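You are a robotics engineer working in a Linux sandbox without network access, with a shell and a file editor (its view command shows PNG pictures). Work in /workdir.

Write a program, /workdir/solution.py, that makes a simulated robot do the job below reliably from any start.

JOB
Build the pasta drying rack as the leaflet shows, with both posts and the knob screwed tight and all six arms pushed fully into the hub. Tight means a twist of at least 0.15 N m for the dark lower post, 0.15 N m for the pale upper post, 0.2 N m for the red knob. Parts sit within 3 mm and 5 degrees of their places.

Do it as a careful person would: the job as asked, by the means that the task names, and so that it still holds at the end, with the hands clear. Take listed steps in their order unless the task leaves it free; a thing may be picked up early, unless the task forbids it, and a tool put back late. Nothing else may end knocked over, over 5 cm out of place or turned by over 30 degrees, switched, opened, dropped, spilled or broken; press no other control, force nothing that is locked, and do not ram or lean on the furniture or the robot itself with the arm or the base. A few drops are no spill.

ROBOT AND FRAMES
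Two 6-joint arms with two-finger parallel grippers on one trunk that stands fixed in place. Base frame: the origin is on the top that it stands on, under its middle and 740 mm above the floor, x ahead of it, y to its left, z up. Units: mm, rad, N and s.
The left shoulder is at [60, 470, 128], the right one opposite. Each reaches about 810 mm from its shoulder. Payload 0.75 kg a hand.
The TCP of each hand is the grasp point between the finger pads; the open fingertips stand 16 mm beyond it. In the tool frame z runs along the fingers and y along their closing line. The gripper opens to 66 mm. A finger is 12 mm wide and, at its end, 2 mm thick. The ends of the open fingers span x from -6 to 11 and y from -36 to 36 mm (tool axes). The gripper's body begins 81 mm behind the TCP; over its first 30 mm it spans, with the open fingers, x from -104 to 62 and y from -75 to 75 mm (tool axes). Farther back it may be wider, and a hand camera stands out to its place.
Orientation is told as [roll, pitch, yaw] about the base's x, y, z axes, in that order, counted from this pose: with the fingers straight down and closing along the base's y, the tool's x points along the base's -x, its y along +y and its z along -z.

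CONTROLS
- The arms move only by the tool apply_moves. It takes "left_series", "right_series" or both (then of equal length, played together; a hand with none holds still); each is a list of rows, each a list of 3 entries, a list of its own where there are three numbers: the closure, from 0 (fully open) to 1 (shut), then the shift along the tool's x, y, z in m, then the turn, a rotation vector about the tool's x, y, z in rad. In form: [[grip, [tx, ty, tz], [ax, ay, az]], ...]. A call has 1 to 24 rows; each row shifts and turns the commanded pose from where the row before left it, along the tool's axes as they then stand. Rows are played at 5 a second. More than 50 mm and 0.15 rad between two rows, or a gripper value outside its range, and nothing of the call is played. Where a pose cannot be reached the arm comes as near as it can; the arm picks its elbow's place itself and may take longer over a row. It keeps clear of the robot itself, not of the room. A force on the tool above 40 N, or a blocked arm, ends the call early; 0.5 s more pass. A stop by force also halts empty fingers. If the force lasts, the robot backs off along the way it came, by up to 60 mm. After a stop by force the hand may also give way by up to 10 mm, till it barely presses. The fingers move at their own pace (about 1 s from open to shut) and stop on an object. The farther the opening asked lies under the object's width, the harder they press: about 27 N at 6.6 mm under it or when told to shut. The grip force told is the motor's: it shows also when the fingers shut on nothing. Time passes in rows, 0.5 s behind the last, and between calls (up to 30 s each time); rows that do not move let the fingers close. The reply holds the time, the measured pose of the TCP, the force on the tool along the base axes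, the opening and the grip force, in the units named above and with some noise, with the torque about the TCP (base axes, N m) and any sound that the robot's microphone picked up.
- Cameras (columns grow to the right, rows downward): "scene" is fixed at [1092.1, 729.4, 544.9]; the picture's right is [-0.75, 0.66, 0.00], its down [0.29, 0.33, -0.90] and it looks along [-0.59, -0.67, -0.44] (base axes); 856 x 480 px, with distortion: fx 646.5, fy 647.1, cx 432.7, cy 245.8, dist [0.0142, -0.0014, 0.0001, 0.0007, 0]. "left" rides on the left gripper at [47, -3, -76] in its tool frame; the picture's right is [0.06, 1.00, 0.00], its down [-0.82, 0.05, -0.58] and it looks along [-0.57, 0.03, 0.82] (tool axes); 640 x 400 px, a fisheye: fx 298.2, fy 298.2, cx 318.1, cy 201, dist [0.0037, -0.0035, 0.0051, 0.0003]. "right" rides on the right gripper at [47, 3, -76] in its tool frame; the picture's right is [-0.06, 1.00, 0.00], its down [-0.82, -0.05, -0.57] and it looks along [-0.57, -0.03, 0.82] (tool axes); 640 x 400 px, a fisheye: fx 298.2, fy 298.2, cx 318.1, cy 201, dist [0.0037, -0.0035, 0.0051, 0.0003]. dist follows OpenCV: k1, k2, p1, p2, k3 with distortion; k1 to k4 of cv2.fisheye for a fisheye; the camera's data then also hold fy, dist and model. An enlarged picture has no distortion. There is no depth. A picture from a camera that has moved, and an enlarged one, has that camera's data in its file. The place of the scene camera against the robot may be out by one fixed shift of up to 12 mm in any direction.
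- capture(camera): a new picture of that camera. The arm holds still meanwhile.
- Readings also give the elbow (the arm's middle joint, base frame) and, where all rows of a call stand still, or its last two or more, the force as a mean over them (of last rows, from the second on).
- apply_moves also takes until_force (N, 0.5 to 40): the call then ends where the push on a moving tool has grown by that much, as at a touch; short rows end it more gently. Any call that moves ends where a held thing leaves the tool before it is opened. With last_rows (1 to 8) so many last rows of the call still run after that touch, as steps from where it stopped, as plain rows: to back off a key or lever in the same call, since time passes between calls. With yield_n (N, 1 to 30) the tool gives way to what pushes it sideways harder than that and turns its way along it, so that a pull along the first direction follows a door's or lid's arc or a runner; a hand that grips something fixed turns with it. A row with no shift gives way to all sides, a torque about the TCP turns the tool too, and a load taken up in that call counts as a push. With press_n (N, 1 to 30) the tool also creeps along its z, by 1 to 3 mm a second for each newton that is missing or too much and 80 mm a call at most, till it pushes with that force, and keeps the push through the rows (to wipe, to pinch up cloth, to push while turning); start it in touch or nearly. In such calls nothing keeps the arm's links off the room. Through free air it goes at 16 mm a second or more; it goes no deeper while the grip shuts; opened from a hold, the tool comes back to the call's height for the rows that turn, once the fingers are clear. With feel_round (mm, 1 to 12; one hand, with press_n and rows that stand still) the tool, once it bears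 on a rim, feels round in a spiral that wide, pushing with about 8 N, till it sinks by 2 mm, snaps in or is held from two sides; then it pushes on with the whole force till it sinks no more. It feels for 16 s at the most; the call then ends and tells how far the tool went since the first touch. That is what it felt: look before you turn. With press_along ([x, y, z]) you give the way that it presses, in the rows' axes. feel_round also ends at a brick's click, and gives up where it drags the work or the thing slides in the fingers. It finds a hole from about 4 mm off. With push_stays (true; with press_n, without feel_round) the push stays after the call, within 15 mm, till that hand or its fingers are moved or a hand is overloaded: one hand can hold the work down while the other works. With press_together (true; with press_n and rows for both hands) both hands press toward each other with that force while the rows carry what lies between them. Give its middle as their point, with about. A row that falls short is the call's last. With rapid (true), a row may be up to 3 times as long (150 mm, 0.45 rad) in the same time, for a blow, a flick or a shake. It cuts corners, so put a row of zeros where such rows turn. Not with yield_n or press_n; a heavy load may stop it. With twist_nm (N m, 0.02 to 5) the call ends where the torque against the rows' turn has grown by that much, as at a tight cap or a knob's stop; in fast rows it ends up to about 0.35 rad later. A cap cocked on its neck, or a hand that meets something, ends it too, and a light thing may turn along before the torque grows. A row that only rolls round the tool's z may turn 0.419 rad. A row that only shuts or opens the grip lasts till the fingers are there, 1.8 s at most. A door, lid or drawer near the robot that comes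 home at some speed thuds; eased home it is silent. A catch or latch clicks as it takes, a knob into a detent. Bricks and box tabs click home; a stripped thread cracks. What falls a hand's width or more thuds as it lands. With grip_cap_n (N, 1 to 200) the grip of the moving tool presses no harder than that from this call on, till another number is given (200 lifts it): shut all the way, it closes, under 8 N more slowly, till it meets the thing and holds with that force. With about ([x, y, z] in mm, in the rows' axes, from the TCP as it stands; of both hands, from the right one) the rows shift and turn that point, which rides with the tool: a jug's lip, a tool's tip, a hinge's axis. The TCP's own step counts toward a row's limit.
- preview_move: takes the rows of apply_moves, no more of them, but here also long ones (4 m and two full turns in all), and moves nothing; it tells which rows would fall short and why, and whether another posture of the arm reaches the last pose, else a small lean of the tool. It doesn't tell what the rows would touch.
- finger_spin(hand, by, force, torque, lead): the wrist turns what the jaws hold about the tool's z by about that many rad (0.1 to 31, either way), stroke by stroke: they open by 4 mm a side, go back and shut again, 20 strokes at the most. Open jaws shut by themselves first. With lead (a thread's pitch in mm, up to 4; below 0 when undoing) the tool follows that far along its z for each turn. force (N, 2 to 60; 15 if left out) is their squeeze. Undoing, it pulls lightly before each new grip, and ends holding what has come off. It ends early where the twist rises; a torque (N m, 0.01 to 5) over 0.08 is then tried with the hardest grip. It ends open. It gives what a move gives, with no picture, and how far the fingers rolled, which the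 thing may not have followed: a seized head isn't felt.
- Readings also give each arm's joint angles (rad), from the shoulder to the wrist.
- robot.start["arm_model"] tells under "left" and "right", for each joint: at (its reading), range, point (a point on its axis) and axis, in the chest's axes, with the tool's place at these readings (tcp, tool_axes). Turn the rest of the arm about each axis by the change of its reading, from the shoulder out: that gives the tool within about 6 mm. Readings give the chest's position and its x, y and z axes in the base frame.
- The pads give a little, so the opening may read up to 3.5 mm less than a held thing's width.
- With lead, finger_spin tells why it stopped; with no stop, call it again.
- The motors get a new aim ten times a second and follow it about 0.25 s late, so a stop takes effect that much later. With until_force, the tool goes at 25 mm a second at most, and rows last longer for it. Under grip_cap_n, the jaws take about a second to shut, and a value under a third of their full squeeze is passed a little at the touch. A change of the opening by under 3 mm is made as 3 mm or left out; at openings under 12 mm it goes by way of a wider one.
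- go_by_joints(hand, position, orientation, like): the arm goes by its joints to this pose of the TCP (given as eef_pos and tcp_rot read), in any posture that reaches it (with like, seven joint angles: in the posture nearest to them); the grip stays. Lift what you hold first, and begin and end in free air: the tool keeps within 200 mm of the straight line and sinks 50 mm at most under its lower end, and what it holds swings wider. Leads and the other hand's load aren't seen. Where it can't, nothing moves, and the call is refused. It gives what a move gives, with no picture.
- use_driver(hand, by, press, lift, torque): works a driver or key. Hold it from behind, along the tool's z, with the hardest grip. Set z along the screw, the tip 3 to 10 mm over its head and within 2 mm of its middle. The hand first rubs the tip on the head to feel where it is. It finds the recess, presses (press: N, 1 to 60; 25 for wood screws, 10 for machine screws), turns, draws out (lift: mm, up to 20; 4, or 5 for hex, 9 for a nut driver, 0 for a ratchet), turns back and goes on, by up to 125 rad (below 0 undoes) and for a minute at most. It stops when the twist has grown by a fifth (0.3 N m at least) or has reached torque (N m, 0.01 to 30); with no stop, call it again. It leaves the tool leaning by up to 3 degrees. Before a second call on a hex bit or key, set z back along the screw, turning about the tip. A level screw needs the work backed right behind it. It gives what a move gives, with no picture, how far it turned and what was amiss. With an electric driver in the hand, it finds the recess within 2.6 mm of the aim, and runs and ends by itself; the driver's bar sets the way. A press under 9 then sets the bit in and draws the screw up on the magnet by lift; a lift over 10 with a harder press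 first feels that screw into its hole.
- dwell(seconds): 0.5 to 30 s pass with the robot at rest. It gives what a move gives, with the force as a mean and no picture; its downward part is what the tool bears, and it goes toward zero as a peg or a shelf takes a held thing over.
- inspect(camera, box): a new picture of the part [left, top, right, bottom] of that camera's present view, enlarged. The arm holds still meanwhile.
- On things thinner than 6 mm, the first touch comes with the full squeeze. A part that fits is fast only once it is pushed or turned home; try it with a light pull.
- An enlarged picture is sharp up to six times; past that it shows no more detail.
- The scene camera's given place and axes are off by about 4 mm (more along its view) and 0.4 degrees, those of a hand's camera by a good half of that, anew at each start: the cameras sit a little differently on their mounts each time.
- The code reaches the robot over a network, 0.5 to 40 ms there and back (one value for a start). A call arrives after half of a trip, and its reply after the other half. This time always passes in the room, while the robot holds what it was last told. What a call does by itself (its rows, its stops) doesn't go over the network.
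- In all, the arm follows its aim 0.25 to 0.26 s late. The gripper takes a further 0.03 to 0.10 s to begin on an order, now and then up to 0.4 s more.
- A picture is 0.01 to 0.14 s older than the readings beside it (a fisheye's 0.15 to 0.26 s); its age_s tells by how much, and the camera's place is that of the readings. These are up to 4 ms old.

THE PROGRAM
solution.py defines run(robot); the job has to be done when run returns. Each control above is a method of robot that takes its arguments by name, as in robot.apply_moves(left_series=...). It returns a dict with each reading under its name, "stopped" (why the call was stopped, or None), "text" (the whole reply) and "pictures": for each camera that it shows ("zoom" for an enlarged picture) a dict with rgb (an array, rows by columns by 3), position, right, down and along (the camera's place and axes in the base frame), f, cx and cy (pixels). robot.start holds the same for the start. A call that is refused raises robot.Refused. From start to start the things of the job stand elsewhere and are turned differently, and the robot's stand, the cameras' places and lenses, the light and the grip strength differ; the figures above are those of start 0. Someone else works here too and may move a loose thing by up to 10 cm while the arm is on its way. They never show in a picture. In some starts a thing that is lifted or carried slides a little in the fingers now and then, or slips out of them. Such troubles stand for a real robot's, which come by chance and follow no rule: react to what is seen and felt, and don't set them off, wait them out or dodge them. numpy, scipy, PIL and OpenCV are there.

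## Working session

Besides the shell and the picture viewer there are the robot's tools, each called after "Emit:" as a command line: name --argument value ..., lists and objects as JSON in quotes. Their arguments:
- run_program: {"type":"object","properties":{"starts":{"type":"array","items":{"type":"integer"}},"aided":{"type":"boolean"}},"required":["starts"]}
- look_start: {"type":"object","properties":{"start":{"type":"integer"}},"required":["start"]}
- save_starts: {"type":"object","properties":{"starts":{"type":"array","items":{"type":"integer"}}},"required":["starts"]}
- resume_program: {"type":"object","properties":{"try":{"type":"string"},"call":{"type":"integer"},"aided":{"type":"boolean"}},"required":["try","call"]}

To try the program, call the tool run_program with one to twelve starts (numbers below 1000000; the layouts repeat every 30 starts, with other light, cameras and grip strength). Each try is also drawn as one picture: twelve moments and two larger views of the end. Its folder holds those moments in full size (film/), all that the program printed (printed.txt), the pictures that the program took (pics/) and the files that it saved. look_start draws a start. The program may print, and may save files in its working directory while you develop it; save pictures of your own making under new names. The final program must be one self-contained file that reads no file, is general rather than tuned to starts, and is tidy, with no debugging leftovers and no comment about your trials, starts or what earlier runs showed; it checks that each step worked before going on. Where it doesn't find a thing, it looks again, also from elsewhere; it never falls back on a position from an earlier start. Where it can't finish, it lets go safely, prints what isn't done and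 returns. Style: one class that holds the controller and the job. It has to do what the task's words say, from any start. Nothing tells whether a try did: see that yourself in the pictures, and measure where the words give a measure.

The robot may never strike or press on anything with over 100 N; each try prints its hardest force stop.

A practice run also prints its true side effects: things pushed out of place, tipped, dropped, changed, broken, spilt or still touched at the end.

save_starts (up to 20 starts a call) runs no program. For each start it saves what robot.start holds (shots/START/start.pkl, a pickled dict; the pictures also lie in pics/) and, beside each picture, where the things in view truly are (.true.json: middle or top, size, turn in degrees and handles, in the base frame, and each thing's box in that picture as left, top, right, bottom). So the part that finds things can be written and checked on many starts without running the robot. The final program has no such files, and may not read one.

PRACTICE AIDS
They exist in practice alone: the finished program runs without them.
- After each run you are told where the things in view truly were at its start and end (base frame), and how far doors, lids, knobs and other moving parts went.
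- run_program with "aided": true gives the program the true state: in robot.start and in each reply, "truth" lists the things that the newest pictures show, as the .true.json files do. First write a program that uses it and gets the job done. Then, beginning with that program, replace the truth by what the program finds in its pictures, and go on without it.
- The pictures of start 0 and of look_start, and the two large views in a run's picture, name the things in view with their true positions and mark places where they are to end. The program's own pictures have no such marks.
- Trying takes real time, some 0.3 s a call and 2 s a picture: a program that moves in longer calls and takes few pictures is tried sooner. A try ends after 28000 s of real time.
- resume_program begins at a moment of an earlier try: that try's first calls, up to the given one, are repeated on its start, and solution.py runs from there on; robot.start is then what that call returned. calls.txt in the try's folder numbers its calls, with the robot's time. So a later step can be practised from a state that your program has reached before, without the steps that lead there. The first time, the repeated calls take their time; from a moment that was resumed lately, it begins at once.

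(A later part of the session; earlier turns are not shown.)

Emit:
run_program --starts '[66,61,67,38,92,95,100,101,104,106,107,109]' --aided true

```text
start 66: the program ran to its end; ended at 2025 s after 1119 calls; force stops 0; side effects: none; picture: runs/030_start66/film.png
truly, at the start (base frame, mm): marble foot middle [495.0, -66.0, 19.0], turned -79.0 degrees; six-sided hub middle [464.0, -289.0, 23.0], turned 64.0 degrees; wooden arm middle [533.0, 260.0, 23.0], turned 93.0 degrees; wooden arm middle [518.0, -364.0, 23.0], turned 64.0 degrees; wooden arm middle [583.0, 262.0, 23.0], turned 93.0 degrees; wooden arm middle [563.0, -386.0, 23.0], turned 64.0 degrees; wooden arm middle [633.0, 265.0, 23.0], turned 93.0 degrees; wooden arm middle [608.0, -407.0, 23.0], turned 64.0 degrees; dark lower post middle [416.0, -376.0, 62.0], turned 64.0 degrees; pale upper post middle [425.0, 234.0, 20.0], turned -71.0 degrees; red knob middle [364.0, 336.0, 17.0], turned -89.0 degrees; pasta drying rack leaflet middle [198.0, -113.0, 133.0], turned 84.0 degrees; blue parts tray middle [537.0, 260.0, 12.0], turned 93.0 degrees; blue parts tray middle [521.0, -366.0, 12.0], turned 64.0 degrees
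truly, at the end (base frame, mm): marble foot middle [415.0, -6.0, 19.0], turned 110.0 degrees; six-sided hub middle [415.0, -7.0, 232.0], turned -77.0 degrees; wooden arm middle [494.0, -30.0, 227.0], turned -17.0 degrees; wooden arm middle [337.0, 17.0, 227.0], turned -17.0 degrees; wooden arm middle [474.0, 50.0, 227.0], turned 44.0 degrees; wooden arm middle [356.0, -63.0, 228.0], turned 43.0 degrees; wooden arm middle [396.0, 73.0, 227.0], turned 103.0 degrees; wooden arm middle [434.0, -86.0, 227.0], turned 104.0 degrees; dark lower post middle [415.0, -6.0, 81.0], turned -139.0 degrees; pale upper post middle [415.0, -6.0, 193.0], turned -55.0 degrees; red knob middle [415.0, -6.0, 267.0], turned -176.0 degrees; blue parts tray middle [523.0, -367.0, 12.0], turned 64.0 degrees; blue parts tray middle [539.0, 260.0, 12.0], turned 93.0 degrees; pasta drying rack leaflet middle [198.0, -113.0, 133.0], turned 84.0 degrees
truly, parts that move: brown carton front bottom flap turns from 90 (shut) to 0 (open) degrees: 0 at the start, 0 to 0 on the way, 0 at the end; brown carton left bottom flap turns from 90 (shut) to 0 (open) degrees: 0 at the start, 0 to 0 on the way, 0 at the end; brown carton back bottom flap turns from 90 (shut) to 0 (open) degrees: 0 at the start, 0 to 0 on the way, 0 at the end; brown carton right bottom flap turns from 90 (shut) to 0 (open) degrees: -0 at the start, -0 to -0 on the way, -0 at the end
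The drying rack is built.

start 61: the program ran to its end; ended at 1970 s after 1093 calls; force stops 0; side effects: none; picture: runs/030_start61/film.png
truly, at the start (base frame, mm): marble foot middle [526.0, 14.0, 19.0], turned -2.0 degrees; six-sided hub middle [459.0, -306.0, 23.0], turned 88.0 degrees; wooden arm middle [516.0, 255.0, 23.0], turned 90.0 degrees; wooden arm middle [539.0, -353.0, 23.0], turned 88.0 degrees; wooden arm middle [566.0, 255.0, 23.0], turned 90.0 degrees; wooden arm middle [589.0, -355.0, 23.0], turned 88.0 degrees; wooden arm middle [616.0, 255.0, 23.0], turned 90.0 degrees; wooden arm middle [639.0, -356.0, 23.0], turned 88.0 degrees; dark lower post middle [451.0, -405.0, 62.0], turned 88.0 degrees; pale upper post middle [461.0, 330.0, 19.0], turned 100.0 degrees; red knob middle [361.0, 340.0, 17.0], turned 3.0 degrees; pasta drying rack leaflet middle [218.0, 9.0, 133.0], turned 84.0 degrees
truly, at the end (base frame, mm): marble foot middle [411.0, -36.0, 19.0], turned -159.0 degrees; six-sided hub middle [411.0, -35.0, 232.0], turned -135.0 degrees; wooden arm middle [490.0, -56.0, 226.0], turned -15.0 degrees; wooden arm middle [332.0, -14.0, 227.0], turned -15.0 degrees; wooden arm middle [469.0, 23.0, 227.0], turned 46.0 degrees; wooden arm middle [353.0, -93.0, 227.0], turned 44.0 degrees; wooden arm middle [390.0, 44.0, 228.0], turned 105.0 degrees; wooden arm middle [432.0, -114.0, 228.0], turned 104.0 degrees; dark lower post middle [411.0, -36.0, 81.0], turned -79.0 degrees; pale upper post middle [411.0, -36.0, 193.0], turned -32.0 degrees; red knob middle [411.0, -36.0, 267.0], turned -31.0 degrees; blue parts tray middle [545.0, -353.0, 12.0], turned 88.0 degrees; blue parts tray middle [521.0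, 255.0, 12.0], turned 90.0 degrees
The drying rack is built.

start 67: the program ran to its end; ended at 2659 s after 1538 calls; force stops 1, the hardest at 40 N; side effects: none; picture: runs/030_start67/film.png
truly, at the start (base frame, mm): marble foot middle [624.0, -35.0, 19.0], turned -90.0 degrees; six-sided hub middle [434.0, -316.0, 23.0], turned 73.0 degrees; wooden arm middle [494.0, 297.0, 23.0], turned 98.0 degrees; wooden arm middle [498.0, -383.0, 23.0], turned 73.0 degrees; wooden arm middle [544.0, 304.0, 23.0], turned 98.0 degrees; wooden arm middle [546.0, -398.0, 23.0], turned 73.0 degrees; wooden arm middle [593.0, 311.0, 23.0], turned 98.0 degrees; wooden arm middle [594.0, -412.0, 23.0], turned 73.0 degrees; dark lower post middle [400.0, -410.0, 62.0], turned 73.0 degrees; pale upper post middle [379.0, 346.0, 74.0], turned 71.0 degrees; red knob middle [385.0, 236.0, 22.0], turned -154.0 degrees; blue parts tray middle [498.0, 297.0, 12.0], turned 98.0 degrees; blue parts tray middle [502.0, -384.0, 12.0], turned 73.0 degrees; pasta drying rack leaflet middle [198.0, -139.0, 133.0], turned 97.0 degrees
truly, at the end (base frame, mm): marble foot middle [399.0, 13.0, 19.0], turned 86.0 degrees; six-sided hub middle [398.0, 13.0, 232.0], turned -75.0 degrees; wooden arm middle [477.0, -9.0, 226.0], turned -15.0 degrees; wooden arm middle [320.0, 35.0, 226.0], turned -15.0 degrees; wooden arm middle [456.0, 71.0, 226.0], turned 46.0 degrees; wooden arm middle [341.0, -45.0, 226.0], turned 45.0 degrees; wooden arm middle [378.0, 92.0, 227.0], turned 105.0 degrees; wooden arm middle [420.0, -67.0, 226.0], turned 105.0 degrees; dark lower post middle [399.0, 13.0, 81.0], turned 7.0 degrees; pale upper post middle [399.0, 13.0, 193.0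], turned -18.0 degrees; red knob middle [399.0, 13.0, 267.0], turned -24.0 degrees; blue parts tray middle [504.0, -384.0, 12.0], turned 73.0 degrees; blue parts tray middle [498.0, 297.0, 12.0], turned 98.0 degrees; pasta drying rack leaflet middle [198.0, -139.0, 133.0], turned 97.0 degrees
The drying rack is built.

start 38: the program ran to its end; ended at 2185 s after 1206 calls; force stops 1, the hardest at 40 N; side effects: none; picture: runs/030_start38/film.png
truly, at the start (base frame, mm): marble foot middle [462.0, 71.0, 19.0], turned -40.0 degrees; six-sided hub middle [431.0, -204.0, 23.0], turned 70.0 degrees; wooden arm middle [501.0, 340.0, 23.0], turned 95.0 degrees; wooden arm middle [492.0, -274.0, 23.0], turned 70.0 degrees; wooden arm middle [550.0, 345.0, 23.0], turned 95.0 degrees; wooden arm middle [539.0, -291.0, 23.0], turned 70.0 degrees; wooden arm middle [600.0, 349.0, 23.0], turned 95.0 degrees; wooden arm middle [586.0, -308.0, 23.0], turned 70.0 degrees; dark lower post middle [393.0, -297.0, 62.0], turned 70.0 degrees; pale upper post middle [427.0, 411.0, 20.0], turned -94.0 degrees; red knob middle [420.0, 317.0, 22.0], turned 107.0 degrees; blue parts tray middle [504.0, 340.0, 12.0], turned 95.0 degrees; blue parts tray middle [496.0, -276.0, 12.0], turned 70.0 degrees
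truly, at the end (base frame, mm): marble foot middle [357.0, -59.0, 19.0], turned 132.0 degrees; six-sided hub middle [357.0, -59.0, 232.0], turned -76.0 degrees; wooden arm middle [436.0, -81.0, 226.0], turned -16.0 degrees; wooden arm middle [279.0, -35.0, 227.0], turned -17.0 degrees; wooden arm middle [416.0, -1.0, 227.0], turned 45.0 degrees; wooden arm middle [299.0, -116.0, 227.0], turned 44.0 degrees; wooden arm middle [337.0, 21.0, 228.0], turned 104.0 degrees; wooden arm middle [377.0, -138.0, 227.0], turned 103.0 degrees; dark lower post middle [357.0, -59.0, 81.0], turned 57.0 degrees; pale upper post middle [357.0, -59.0, 193.0], turned -63.0 degrees; red knob middle [357.0, -59.0, 267.0], turned 34.0 degrees; blue parts tray middle [505.0, 340.0, 12.0], turned 95.0 degrees; blue parts tray middle [496.0, -277.0, 12.0], turned 70.0 degrees
truly, parts that move: brown carton back bottom flap turns from 90 (shut) to 0 (open) degrees: 0 at the start, 0 to 0 on the way, 0 at the end; brown carton right bottom flap turns from 90 (shut) to 0 (open) degrees: -0 at the start, -0 to -0 on the way, -0 at the end; brown carton front bottom flap turns from 90 (shut) to 0 (open) degrees: 0 at the start, 0 to 0 on the way, 0 at the end; brown carton left bottom flap turns from 90 (shut) to 0 (open) degrees: 0 at the start, 0 to 0 on the way, 0 at the end
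The drying rack is built.

start 92: the program ran to its end; ended at 1978 s after 1074 calls; force stops 0; side effects: none; picture: runs/030_start92/film.png
truly, at the start (base frame, mm): marble foot middle [539.0, 66.0, 19.0], turned -55.0 degrees; six-sided hub middle [434.0, -220.0, 23.0], turned 75.0 degrees; wooden arm middle [506.0, 386.0, 23.0], turned 88.0 degrees; wooden arm middle [501.0, -284.0, 23.0], turned 75.0 degrees; wooden arm middle [556.0, 385.0, 23.0], turned 88.0 degrees; wooden arm middle [550.0, -296.0, 23.0], turned 75.0 degrees; wooden arm middle [606.0, 384.0, 23.0], turned 88.0 degrees; wooden arm middle [598.0, -309.0, 23.0], turned 75.0 degrees; dark lower post middle [404.0, -315.0, 62.0], turned 75.0 degrees; pale upper post middle [677.0, 430.0, 15.0], turned 74.0 degrees; red knob middle [676.0, 314.0, 17.0], turned -87.0 degrees; pasta drying rack leaflet middle [190.0, 112.0, 133.0], turned 89.0 degrees; blue parts tray middle [510.0, 386.0, 12.0], turned 88.0 degrees; blue parts tray middle [505.0, -285.0, 12.0], turned 75.0 degrees
truly, at the end (base frame, mm): marble foot middle [414.0, 34.0, 19.0], turned 180.0 degrees; six-sided hub middle [415.0, 34.0, 232.0], turned 102.0 degrees; wooden arm middle [493.0, 10.0, 226.0], turned -17.0 degrees; wooden arm middle [336.0, 59.0, 227.0], turned -18.0 degrees; wooden arm middle [475.0, 90.0, 226.0], turned 43.0 degrees; wooden arm middle [354.0, -22.0, 227.0], turned 43.0 degrees; wooden arm middle [397.0, 114.0, 228.0], turned 102.0 degrees; wooden arm middle [431.0, -46.0, 227.0], turned 102.0 degrees; dark lower post middle [414.0, 34.0, 81.0], turned 55.0 degrees; pale upper post middle [414.0, 34.0, 193.0], turned -59.0 degrees; red knob middle [414.0, 34.0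, 267.0], turned 139.0 degrees; blue parts tray middle [510.0, 386.0, 12.0], turned 88.0 degrees; blue parts tray middle [507.0, -286.0, 12.0], turned 76.0 degrees
truly, parts that move: brown carton back bottom flap turns from 90 (shut) to 0 (open) degrees: 0 at the start, 0 to 0 on the way, 0 at the end; brown carton right bottom flap turns from 90 (shut) to 0 (open) degrees: -0 at the start, -0 to -0 on the way, -0 at the end; brown carton front bottom flap turns from 90 (shut) to 0 (open) degrees: 0 at the start, 0 to 0 on the way, 0 at the end; brown carton left bottom flap turns from 90 (shut) to 0 (open) degrees: 0 at the start, 0 to 0 on the way, 0 at the end
The drying rack is built.

start 95: the program ran to its end; ended at 1692 s after 883 calls; force stops 2, the hardest at 40 N; side effects: none; picture: runs/030_start95/film.png
truly, at the start (base frame, mm): marble foot middle [557.0, 98.0, 19.0], turned -72.0 degrees; six-sided hub middle [422.0, -227.0, 23.0], turned 98.0 degrees; wooden arm middle [492.0, 369.0, 23.0], turned 89.0 degrees; wooden arm middle [509.0, -259.0, 23.0], turned 98.0 degrees; wooden arm middle [542.0, 368.0, 23.0], turned 89.0 degrees; wooden arm middle [558.0, -252.0, 23.0], turned 98.0 degrees; wooden arm middle [592.0, 367.0, 23.0], turned 89.0 degrees; wooden arm middle [608.0, -245.0, 23.0], turned 98.0 degrees; dark lower post middle [432.0, -326.0, 62.0], turned 98.0 degrees; pale upper post middle [680.0, 333.0, 15.0], turned 76.0 degrees; red knob middle [386.0, 348.0, 22.0], turned -131.0 degrees; blue parts tray middle [496.0, 369.0, 12.0], turned 89.0 degrees; pasta drying rack leaflet middle [214.0, 163.0, 133.0], turned 95.0 degrees; blue parts tray middle [513.0, -259.0, 12.0], turned 98.0 degrees
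truly, at the end (base frame, mm): marble foot middle [363.0, -16.0, 19.0], turned 43.0 degrees; six-sided hub middle [363.0, -16.0, 232.0], turned 172.0 degrees; wooden arm middle [334.0, 60.0, 228.0], turned 111.0 degrees; wooden arm middle [395.0, -91.0, 226.0], turned 113.0 degrees; wooden arm middle [542.0, 368.0, 23.0], turned 89.0 degrees; wooden arm middle [560.0, -252.0, 23.0], turned 98.0 degrees; wooden arm middle [592.0, 367.0, 23.0], turned 89.0 degrees; wooden arm middle [610.0, -245.0, 23.0], turned 98.0 degrees; dark lower post middle [363.0, -16.0, 81.0], turned -23.0 degrees; pale upper post middle [363.0, -16.0, 193.0], turned -66.0 degrees; red knob middle [363.0, -16.0, 267.0], turned -106.0 degrees; blue parts tray middle [496.0, 369.0, 12.0], turned 89.0 degrees; pasta drying rack leaflet middle [185.0, 159.0, 133.0], turned 91.0 degrees; blue parts tray middle [515.0, -259.0, 12.0], turned 98.0 degrees
Stopped, as the left hand does not get to a wooden arm. Not fitted: arms 1 and 2, arms 3 and 4, arms 5 and 6.

start 100: the program ran to its end; ended at 2107 s after 1152 calls; force stops 1, the hardest at 40 N; side effects: none; picture: runs/030_start100/film.png
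truly, at the start (base frame, mm): marble foot middle [478.0, 89.0, 19.0], turned -43.0 degrees; six-sided hub middle [432.0, -223.0, 23.0], turned 71.0 degrees; wooden arm middle [528.0, 350.0, 23.0], turned 90.0 degrees; wooden arm middle [494.0, -293.0, 23.0], turned 71.0 degrees; wooden arm middle [578.0, 350.0, 23.0], turned 90.0 degrees; wooden arm middle [541.0, -309.0, 23.0], turned 71.0 degrees; wooden arm middle [628.0, 351.0, 23.0], turned 90.0 degrees; wooden arm middle [588.0, -326.0, 23.0], turned 71.0 degrees; dark lower post middle [394.0, -316.0, 62.0], turned 71.0 degrees; pale upper post middle [478.0, 322.0, 20.0], turned 121.0 degrees; red knob middle [358.0, 407.0, 17.0], turned 55.0 degrees; pasta drying rack leaflet middle [194.0, -63.0, 133.0], turned 95.0 degrees; blue parts tray middle [498.0, -294.0, 12.0], turned 71.0 degrees; blue parts tray middle [532.0, 350.0, 12.0], turned 90.0 degrees
truly, at the end (base frame, mm): marble foot middle [402.0, 15.0, 19.0], turned 151.0 degrees; six-sided hub middle [402.0, 15.0, 232.0], turned -133.0 degrees; wooden arm middle [482.0, -3.0, 226.0], turned -12.0 degrees; wooden arm middle [322.0, 32.0, 227.0], turned -13.0 degrees; wooden arm middle [458.0, 75.0, 228.0], turned 47.0 degrees; wooden arm middle [345.0, -47.0, 226.0], turned 47.0 degrees; wooden arm middle [378.0, 93.0, 227.0], turned 107.0 degrees; wooden arm middle [426.0, -63.0, 227.0], turned 107.0 degrees; dark lower post middle [402.0, 15.0, 81.0], turned 80.0 degrees; pale upper post middle [402.0, 15.0, 193.0], turned -45.0 degrees; red knob middle [402.0, 15.0, 267.0], turned 149.0 degrees; blue parts tray middle [533.0, 350.0, 12.0], turned 90.0 degrees; blue parts tray middle [499.0, -294.0, 12.0], turned 71.0 degrees
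The drying rack is built.

start 101: the program ran to its end; ended at 1668 s after 928 calls; force stops 0; side effects: none; picture: runs/030_start101/film.png
truly, at the start (base frame, mm): marble foot middle [567.0, 44.0, 19.0], turned -77.0 degrees; six-sided hub middle [427.0, -269.0, 23.0], turned 93.0 degrees; wooden arm middle [516.0, 305.0, 23.0], turned 90.0 degrees; wooden arm middle [511.0, -310.0, 23.0], turned 93.0 degrees; wooden arm middle [566.0, 305.0, 23.0], turned 90.0 degrees; wooden arm middle [561.0, -307.0, 23.0], turned 93.0 degrees; wooden arm middle [616.0, 305.0, 23.0], turned 90.0 degrees; wooden arm middle [611.0, -305.0, 23.0], turned 93.0 degrees; dark lower post middle [427.0, -369.0, 62.0], turned 93.0 degrees; pale upper post middle [354.0, 275.0, 15.0], turned -93.0 degrees; red knob middle [679.0, 380.0, 17.0], turned -15.0 degrees; pasta drying rack leaflet middle [203.0, 92.0, 133.0], turned 95.0 degrees; blue parts tray middle [515.0, -310.0, 12.0], turned 93.0 degrees; blue parts tray middle [520.0, 305.0, 12.0], turned 90.0 degrees
truly, at the end (base frame, mm): marble foot middle [394.0, -3.0, 19.0], turned 178.0 degrees; six-sided hub middle [394.0, -2.0, 232.0], turned -140.0 degrees; wooden arm middle [516.0, 305.0, 23.0], turned 90.0 degrees; wooden arm middle [510.0, -310.0, 23.0], turned 93.0 degrees; wooden arm middle [566.0, 305.0, 23.0], turned 90.0 degrees; wooden arm middle [560.0, -307.0, 23.0], turned 93.0 degrees; wooden arm middle [616.0, 305.0, 23.0], turned 90.0 degrees; wooden arm middle [609.0, -305.0, 23.0], turned 93.0 degrees; dark lower post middle [394.0, -3.0, 81.0], turned -42.0 degrees; pale upper post middle [394.0, -3.0, 193.0], turned 77.0 degrees; red knob middle [679.0, 380.0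, 17.0], turned -15.0 degrees; blue parts tray middle [513.0, -309.0, 12.0], turned 93.0 degrees; blue parts tray middle [520.0, 305.0, 12.0], turned 90.0 degrees
Stopped, as the knob cannot be picked up. Not fitted: the knob, arms 1 and 2, arms 3 and 4, arms 5 and 6.

start 104: the program ran to its end; ended at 2119 s after 1165 calls; force stops 2, the hardest at 40 N; side effects: none; picture: runs/030_start104/film.png
truly, at the start (base frame, mm): marble foot middle [568.0, 54.0, 19.0], turned 89.0 degrees; six-sided hub middle [475.0, -216.0, 23.0], turned 92.0 degrees; wooden arm middle [562.0, 310.0, 23.0], turned 96.0 degrees; wooden arm middle [558.0, -258.0, 23.0], turned 92.0 degrees; wooden arm middle [611.0, 315.0, 23.0], turned 96.0 degrees; wooden arm middle [608.0, -256.0, 23.0], turned 92.0 degrees; wooden arm middle [661.0, 320.0, 23.0], turned 96.0 degrees; wooden arm middle [658.0, -254.0, 23.0], turned 92.0 degrees; dark lower post middle [474.0, -316.0, 62.0], turned 92.0 degrees; pale upper post middle [353.0, 449.0, 15.0], turned 85.0 degrees; red knob middle [353.0, 339.0, 17.0], turned -132.0 degrees
truly, at the end (base frame, mm): marble foot middle [434.0, -33.0, 19.0], turned -85.0 degrees; six-sided hub middle [433.0, -32.0, 232.0], turned 44.0 degrees; wooden arm middle [513.0, -53.0, 225.0], turned -15.0 degrees; wooden arm middle [355.0, -10.0, 227.0], turned -16.0 degrees; wooden arm middle [497.0, 31.0, 225.0], turned 45.0 degrees; wooden arm middle [413.0, 47.0, 227.0], turned 105.0 degrees; wooden arm middle [454.0, -111.0, 228.0], turned 105.0 degrees; dark lower post middle [434.0, -33.0, 81.0], turned 12.0 degrees; pale upper post middle [434.0, -33.0, 193.0], turned 27.0 degrees; red knob middle [434.0, -33.0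, 267.0], turned 172.0 degrees; blue parts tray middle [566.0, 310.0, 12.0], turned 96.0 degrees
truly, parts that move: brown carton back bottom flap turns from 90 (shut) to 0 (open) degrees: 0 at the start, 0 to 0 on the way, 0 at the end; brown carton right bottom flap turns from 90 (shut) to 0 (open) degrees: -0 at the start, -0 to -0 on the way, -0 at the end; brown carton front bottom flap turns from 90 (shut) to 0 (open) degrees: 0 at the start, 0 to 0 on the way, 0 at the end; brown carton left bottom flap turns from 90 (shut) to 0 (open) degrees: 0 at the start, 0 to 0 on the way, 0 at the end
The drying rack is built.

start 106: the program ran to its end; ended at 2034 s after 1115 calls; force stops 0; side effects: none; picture: runs/030_start106/film.png
truly, at the start (base frame, mm): marble foot middle [504.0, 34.0, 19.0], turned 118.0 degrees; six-sided hub middle [484.0, -201.0, 23.0], turned 85.0 degrees; wooden arm middle [552.0, 368.0, 23.0], turned 86.0 degrees; wooden arm middle [561.0, -253.0, 23.0], turned 85.0 degrees; wooden arm middle [602.0, 364.0, 23.0], turned 86.0 degrees; wooden arm middle [611.0, -257.0, 23.0], turned 85.0 degrees; wooden arm middle [651.0, 360.0, 23.0], turned 86.0 degrees; wooden arm middle [660.0, -262.0, 23.0], turned 85.0 degrees; dark lower post middle [470.0, -300.0, 62.0], turned 85.0 degrees; pale upper post middle [470.0, 430.0, 74.0], turned 86.0 degrees; red knob middle [467.0, 329.0, 22.0], turned 86.0 degrees; pasta drying rack leaflet middle [207.0, 17.0, 133.0], turned 99.0 degrees; blue parts tray middle [556.0, 368.0, 12.0], turned 86.0 degrees
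truly, at the end (base frame, mm): marble foot middle [444.0, 19.0, 19.0], turned -11.0 degrees; six-sided hub middle [443.0, 19.0, 232.0], turned 46.0 degrees; wooden arm middle [522.0, 0.0, 226.0], turned -14.0 degrees; wooden arm middle [364.0, 39.0, 227.0], turned -14.0 degrees; wooden arm middle [499.0, 79.0, 227.0], turned 47.0 degrees; wooden arm middle [386.0, -40.0, 228.0], turned 46.0 degrees; wooden arm middle [421.0, 98.0, 227.0], turned 106.0 degrees; wooden arm middle [465.0, -59.0, 227.0], turned 106.0 degrees; dark lower post middle [444.0, 19.0, 81.0], turned -76.0 degrees; pale upper post middle [444.0, 19.0, 193.0], turned -155.0 degrees; red knob middle [444.0, 19.0, 267.0], turned -154.0 degrees; blue parts tray middle [557.0, 368.0, 12.0], turned 85.0 degrees
The drying rack is built.

start 107: the program ran to its end; ended at 2036 s after 1123 calls; force stops 0; side effects: none; picture: runs/030_start107/film.png
truly, at the start (base frame, mm): marble foot middle [555.0, 107.0, 19.0], turned 16.0 degrees; six-sided hub middle [490.0, -200.0, 23.0], turned 90.0 degrees; wooden arm middle [535.0, 346.0, 23.0], turned 85.0 degrees; wooden arm middle [571.0, -245.0, 23.0], turned 90.0 degrees; wooden arm middle [585.0, 342.0, 23.0], turned 85.0 degrees; wooden arm middle [621.0, -245.0, 23.0], turned 90.0 degrees; wooden arm middle [635.0, 337.0, 23.0], turned 85.0 degrees; wooden arm middle [671.0, -245.0, 23.0], turned 90.0 degrees; dark lower post middle [485.0, -300.0, 62.0], turned 90.0 degrees; pale upper post middle [347.0, 371.0, 15.0], turned 80.0 degrees; red knob middle [488.0, 346.0, 22.0], turned 79.0 degrees; blue parts tray middle [539.0, 346.0, 12.0], turned 85.0 degrees; pasta drying rack leaflet middle [214.0, 24.0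, 133.0], turned 92.0 degrees
truly, at the end (base frame, mm): marble foot middle [439.0, 15.0, 19.0], turned -152.0 degrees; six-sided hub middle [438.0, 15.0, 232.0], turned 44.0 degrees; wooden arm middle [517.0, -9.0, 226.0], turned -17.0 degrees; wooden arm middle [360.0, 38.0, 227.0], turned -17.0 degrees; wooden arm middle [497.0, 71.0, 227.0], turned 44.0 degrees; wooden arm middle [379.0, -42.0, 227.0], turned 43.0 degrees; wooden arm middle [420.0, 94.0, 227.0], turned 103.0 degrees; wooden arm middle [457.0, -65.0, 228.0], turned 103.0 degrees; dark lower post middle [439.0, 15.0, 81.0], turned -100.0 degrees; pale upper post middle [439.0, 15.0, 193.0], turned 46.0 degrees; red knob middle [439.0, 15.0, 267.0], turned -175.0 degrees; blue parts tray middle [540.0, 346.0, 12.0], turned 85.0 degrees
truly, parts that move: brown carton back bottom flap turns from 90 (shut) to 0 (open) degrees: 0 at the start, 0 to 0 on the way, 0 at the end; brown carton right bottom flap turns from 90 (shut) to 0 (open) degrees: -0 at the start, -0 to -0 on the way, -0 at the end; brown carton front bottom flap turns from 90 (shut) to 0 (open) degrees: 0 at the start, 0 to 0 on the way, 0 at the end; brown carton left bottom flap turns from 90 (shut) to 0 (open) degrees: 0 at the start, 0 to 0 on the way, 0 at the end
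The drying rack is built.

start 109: the program ran to its end; ended at 2157 s after 1191 calls; force stops 0; side effects: none; picture: runs/030_start109/film.png
truly, at the start (base frame, mm): marble foot middle [559.0, 48.0, 19.0], turned -99.0 degrees; six-sided hub middle [469.0, -219.0, 23.0], turned 92.0 degrees; wooden arm middle [530.0, 339.0, 23.0], turned 81.0 degrees; wooden arm middle [551.0, -261.0, 23.0], turned 92.0 degrees; wooden arm middle [579.0, 331.0, 23.0], turned 81.0 degrees; wooden arm middle [601.0, -260.0, 23.0], turned 92.0 degrees; wooden arm middle [628.0, 323.0, 23.0], turned 81.0 degrees; wooden arm middle [651.0, -258.0, 23.0], turned 92.0 degrees; dark lower post middle [467.0, -319.0, 62.0], turned 92.0 degrees; pale upper post middle [419.0, 377.0, 20.0], turned -1.0 degrees; red knob middle [487.0, 334.0, 22.0], turned -94.0 degrees; blue parts tray middle [533.0, 338.0, 12.0], turned 81.0 degrees; pasta drying rack leaflet middle [218.0, -32.0, 133.0], turned 83.0 degrees
truly, at the end (base frame, mm): marble foot middle [434.0, -37.0, 19.0], turned 127.0 degrees; six-sided hub middle [434.0, -37.0, 232.0], turned 44.0 degrees; wooden arm middle [513.0, -59.0, 226.0], turned -16.0 degrees; wooden arm middle [355.0, -15.0, 227.0], turned -16.0 degrees; wooden arm middle [493.0, 21.0, 226.0], turned 44.0 degrees; wooden arm middle [375.0, -94.0, 228.0], turned 44.0 degrees; wooden arm middle [415.0, 42.0, 227.0], turned 104.0 degrees; wooden arm middle [454.0, -116.0, 227.0], turned 104.0 degrees; dark lower post middle [434.0, -37.0, 81.0], turned 105.0 degrees; pale upper post middle [434.0, -37.0, 193.0], turned -30.0 degrees; red knob middle [434.0, -37.0, 267.0], turned 26.0 degrees; blue parts tray middle [535.0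, 338.0, 12.0], turned 81.0 degrees
truly, parts that move: brown carton back bottom flap turns from 90 (shut) to 0 (open) degrees: 0 at the start, 0 to 0 on the way, 0 at the end; brown carton front bottom flap turns from 90 (shut) to 0 (open) degrees: 0 at the start, 0 to 0 on the way, 0 at the end; brown carton right bottom flap turns from 90 (shut) to 0 (open) degrees: -0 at the start, -0 to -0 on the way, -0 at the end; brown carton left bottom flap turns from 90 (shut) to 0 (open) degrees: 0 at the start, 0 to 0 on the way, 0 at the end; brown carton left wall turns from 90 (shut) to 0 (open) degrees: 2 at the start, 2 to 2 on the way, 2 at the end; brown carton back wall turns from 90 (shut) to 0 (open) degrees: 178 at the start, 178 to 178 on the way, 178 at the end
The drying rack is built.
```

```bash
cd /workdir && for s in 66 61 67 38 92 95 100 101 104 106 107 109; do echo "== $s"; grep -E "TROUBLE|STOP|END" runs/030_start$s/log.txt | cut -c1-330; done
```

```text
== 66
[1119] END hub ([415.0, -7.0, 232.0], -77.0, 0) | az-16 r82.3 lat1.1 z227 yaw0 t2 | az163 r81.6 lat-0.1 z227 yaw0 t12 | az44 r82.0 lat1.4 z227 yaw1 t81 | az-136 r81.3 lat0.7 z228 yaw0 t13 | az103 r82.2 lat0.5 z227 yaw0 t20 | az-76 r81.3 lat0.7 z227 yaw1 t9 low [] yaws [110.0, -139.0, -55.0, -77.0, -176.0] rel [111.0, 84.0, -22.0
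== 61
[1093] END hub ([411.0, -35.0, 232.0], -135.0, 0) | az-15 r81.7 lat0.2 z226 yaw0 t22 | az165 r81.7 lat0.2 z227 yaw0 t12 | az45 r82.0 lat0.0 z227 yaw1 t8 | az-135 r82.0 lat0.0 z227 yaw-1 t12 | az105 r81.7 lat-0.2 z228 yaw0 t11 | az-75 r81.7 lat-0.2 z228 yaw-1 t16 low [] yaws [-159.0, -79.0, -32.0, -135.0, -31.0] rel [80.0, 47.0, 
== 67
[70]   STOP stopped in row 17 (left hand): the held thing left the tool; the commanded pose is now the measured one
[703] TROUBLE straighten a wooden arm does not stand straight Traceback (most recent call last):
[746] TROUBLE straighten a wooden arm does not stand straight Traceback (most recent call last):
[782] TROUBLE straighten a wooden arm does not stand straight 
[782] TROUBLE add_pair a wooden arm does not stand straight Traceback (most recent call last):
[910] TROUBLE straighten the hub or a wooden arm at it is not seen where it should be Traceback (most recent call last):
[1306] TROUBLE straighten a wooden arm does not stand straight Traceback (most recent call last):
[1341] TROUBLE straighten a wooden arm does not stand straight Traceback (most recent call last):
[1378] TROUBLE straighten a wooden arm does not stand straight 
[1378] TROUBLE add_pair a wooden arm does not stand straight Traceback (most recent call last):
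[1490]   STOP stopped in row 3 (left hand): the force on the tool passed its limit at 40 N (the readings are from after the stop); the commanded pose is now the measured one
[1538] END hub ([398.0, 13.0, 232.0], -75.0, 0) | az-16 r82.0 lat-0.8 z226 yaw0 t10 | az164 r81.0 lat-1.1 z226 yaw0 t17 | az45 r82.0 lat0.0 z226 yaw1 t9 | az-135 r81.3 lat0.7 z226 yaw0 t16 | az104 r81.5 lat-1.1 z227 yaw0 t15 | az-75 r83.0 lat0.5 z226 yaw0 t69 low [] yaws [86.0, 7.0, -18.0, -75.0, -24.0] rel [-79.0, -25.0, -57.0,
== 38
[360] TROUBLE add_to_rack the fingers have lost the part that they were turning Traceback (most recent call last):
[365]   STOP stopped in row 6 (right hand): the held thing left the tool; the commanded pose is now the measured one
[365] TROUBLE add_to_rack the right arm was stopped on its way Traceback (most recent call last):
[1159]   STOP stopped in row 5 (left hand): the force on the tool passed its limit at 40 N (the readings are from after the stop); the commanded pose is now the measured one
[1206] END hub ([357.0, -59.0, 232.0], -76.0, 0) | az-16 r82.0 lat0.6 z226 yaw0 t11 | az163 r81.6 lat-1.6 z227 yaw-1 t12 | az45 r82.7 lat0.7 z227 yaw1 t8 | az-135 r81.3 lat0.7 z227 yaw0 t11 | az104 r82.5 lat0.1 z228 yaw0 t7 | az-76 r81.5 lat0.3 z227 yaw-1 t0 low [] yaws [132.0, 57.0, -63.0, -76.0, 34.0] rel [-75.0, -120.0, -13.0
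== 92
[1074] END hub ([415.0, 34.0, 232.0], 102.0, 0) | az-17 r81.6 lat1.3 z226 yaw1 t4 | az162 r82.9 lat0.6 z227 yaw0 t13 | az43 r82.1 lat1.5 z226 yaw1 t12 | az-137 r82.8 lat0.8 z227 yaw1 t12 | az103 r82.0 lat1.0 z228 yaw0 t14 | az-79 r81.6 lat-1.0 z227 yaw0 t9 low [] yaws [180.0, 55.0, -59.0, 102.0, 139.0] rel [-125.0, -114.0, 161.0
== 95
[50]   STOP stopped in row 9 (right hand): the held thing left the tool; the commanded pose is now the measured one
[69]   STOP stopped in row 12 (right hand): the held thing left the tool; the commanded pose is now the measured one
[759]   STOP stopped in row 5 (left hand): the force on the tool passed its limit at 40 N (the readings are from after the stop); the commanded pose is now the measured one
[767] TROUBLE straighten the left hand does not get to a wooden arm Traceback (most recent call last):
[772] TROUBLE straighten the left hand does not get to a wooden arm Traceback (most recent call last):
[775] TROUBLE straighten the left hand does not get to a wooden arm 
[775] TROUBLE add_pair the left hand does not get to a wooden arm Traceback (most recent call last):
[862]   STOP stopped in row 3 (left hand): the force on the tool passed its limit at 40 N (the readings are from after the stop); the commanded pose is now the measured one
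[870] TROUBLE straighten the left hand does not get to a wooden arm Traceback (most recent call last):
[875] TROUBLE straighten the left hand does not get to a wooden arm Traceback (most recent call last):
[878] TROUBLE straighten the left hand does not get to a wooden arm 
[878] TROUBLE add_pair the left hand does not get to a wooden arm Traceback (most recent call last):
[883] END hub ([363.0, -16.0, 232.0], 172.0, 0) | az111 r81.3 lat-1.6 z228 yaw-1 t2 | az-67 r81.5 lat1.6 z226 yaw1 t5 low [] yaws [43.0, -23.0, -66.0, 172.0, -106.0] rel [-66.0, -43.0, -122.0, 82.0] knob-pale -40.00
== 100
[935] TROUBLE straighten a wooden arm does not stand straight Traceback (most recent call last):
[1100]   STOP stopped in row 4 (left hand): the force on the tool passed its limit at 40 N (the readings are from after the stop); the commanded pose is now the measured one
[1152] END hub ([402.0, 15.0, 232.0], -133.0, 0) | az-13 r82.0 lat0.5 z226 yaw1 t10 | az168 r81.8 lat1.4 z227 yaw0 t11 | az47 r82.1 lat-0.0 z228 yaw0 t9 | az-133 r84.2 lat0.6 z226 yaw0 t11 | az107 r81.6 lat0.1 z227 yaw0 t14 | az-73 r81.6 lat0.1 z227 yaw0 t6 low [] yaws [151.0, 80.0, -45.0, -133.0, 149.0] rel [-71.0, -125.0, -88.
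== 101
[489] TROUBLE add_to_rack the knob cannot be picked up Traceback (most recent call last):
[581] TROUBLE add_to_rack the knob cannot be picked up Traceback (most recent call last):
[662] TROUBLE add_to_rack the knob cannot be picked up 
[753] TROUBLE add_to_rack the knob cannot be picked up 
[835] TROUBLE add_to_rack the knob cannot be picked up 
[923] TROUBLE add_to_rack the knob cannot be picked up 
[928] END hub ([394.0, -2.0, 232.0], -140.0, 0) |  low [] yaws [178.0, -42.0, 77.0, -140.0, -15.0] rel [140.0, 119.0, 143.0, 125.0] knob-pale -92.00
== 104
[863]   STOP stopped in row 5 (left hand): the force on the tool passed its limit at 40 N (the readings are from after the stop); the commanded pose is now the measured one
[896]   STOP stopped in row 2 (left hand): the force on the tool passed its limit at 40 N (the readings are from after the stop); the commanded pose is now the measured one
[1165] END hub ([433.0, -32.0, 232.0], 44.0, 0) | az-15 r82.7 lat1.9 z225 yaw1 t11 | az164 r81.0 lat0.4 z227 yaw0 t12 | az45 r89.8 lat0.9 z225 yaw1 t21 | az-135 r81.3 lat0.7 z227 yaw0 t11 | az104 r81.5 lat0.3 z227 yaw1 t12 | az-75 r81.7 lat1.3 z228 yaw1 t12 low [] yaws [-85.0, 12.0, 27.0, 44.0, 172.0] rel [97.0, 15.0, 17.0, 128.
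== 106
[1115] END hub ([443.0, 19.0, 232.0], 46.0, 0) | az-14 r81.3 lat0.7 z226 yaw0 t11 | az166 r81.5 lat-0.3 z227 yaw0 t2 | az47 r82.1 lat1.4 z227 yaw1 t10 | az-134 r82.0 lat-0.0 z228 yaw0 t13 | az106 r82.0 lat-0.6 z227 yaw0 t15 | az-74 r81.0 lat-0.4 z227 yaw0 t13 low [] yaws [-11.0, -76.0, -155.0, 46.0, -154.0] rel [-65.0, -79.0, -1
== 107
[1123] END hub ([438.0, 15.0, 232.0], 44.0, 0) | az-17 r82.6 lat-1.3 z226 yaw-1 t19 | az164 r81.3 lat-0.6 z227 yaw-1 t11 | az44 r81.3 lat-0.7 z227 yaw0 t7 | az-136 r82.0 lat0.0 z227 yaw-1 t10 | az103 r81.0 lat-1.6 z227 yaw-1 t4 | az-77 r82.2 lat-0.9 z228 yaw-1 t11 low [] yaws [-152.0, -100.0, 46.0, 44.0, -175.0] rel [52.0, 146.0
== 109
[696] TROUBLE fit_pair the left arm cannot reach its goal le) > ENTERED for wiggle in (0, 0.9, 1.6)) or self.try_depth(arm, -4) > 1.5:
[1191] END hub ([434.0, -37.0, 232.0], 44.0, 0) | az-16 r82.0 lat0.6 z226 yaw0 t11 | az164 r82.0 lat0.6 z227 yaw0 t3 | az45 r82.7 lat0.7 z226 yaw0 t3 | az-136 r82.0 lat0.0 z228 yaw0 t6 | az104 r81.3 lat-0.7 z227 yaw0 t14 | az-76 r81.5 lat0.3 z227 yaw0 t11 low [] yaws [127.0, 105.0, -30.0, 44.0, 26.0] rel [-22.0, -135.0, 74.0, -1
```

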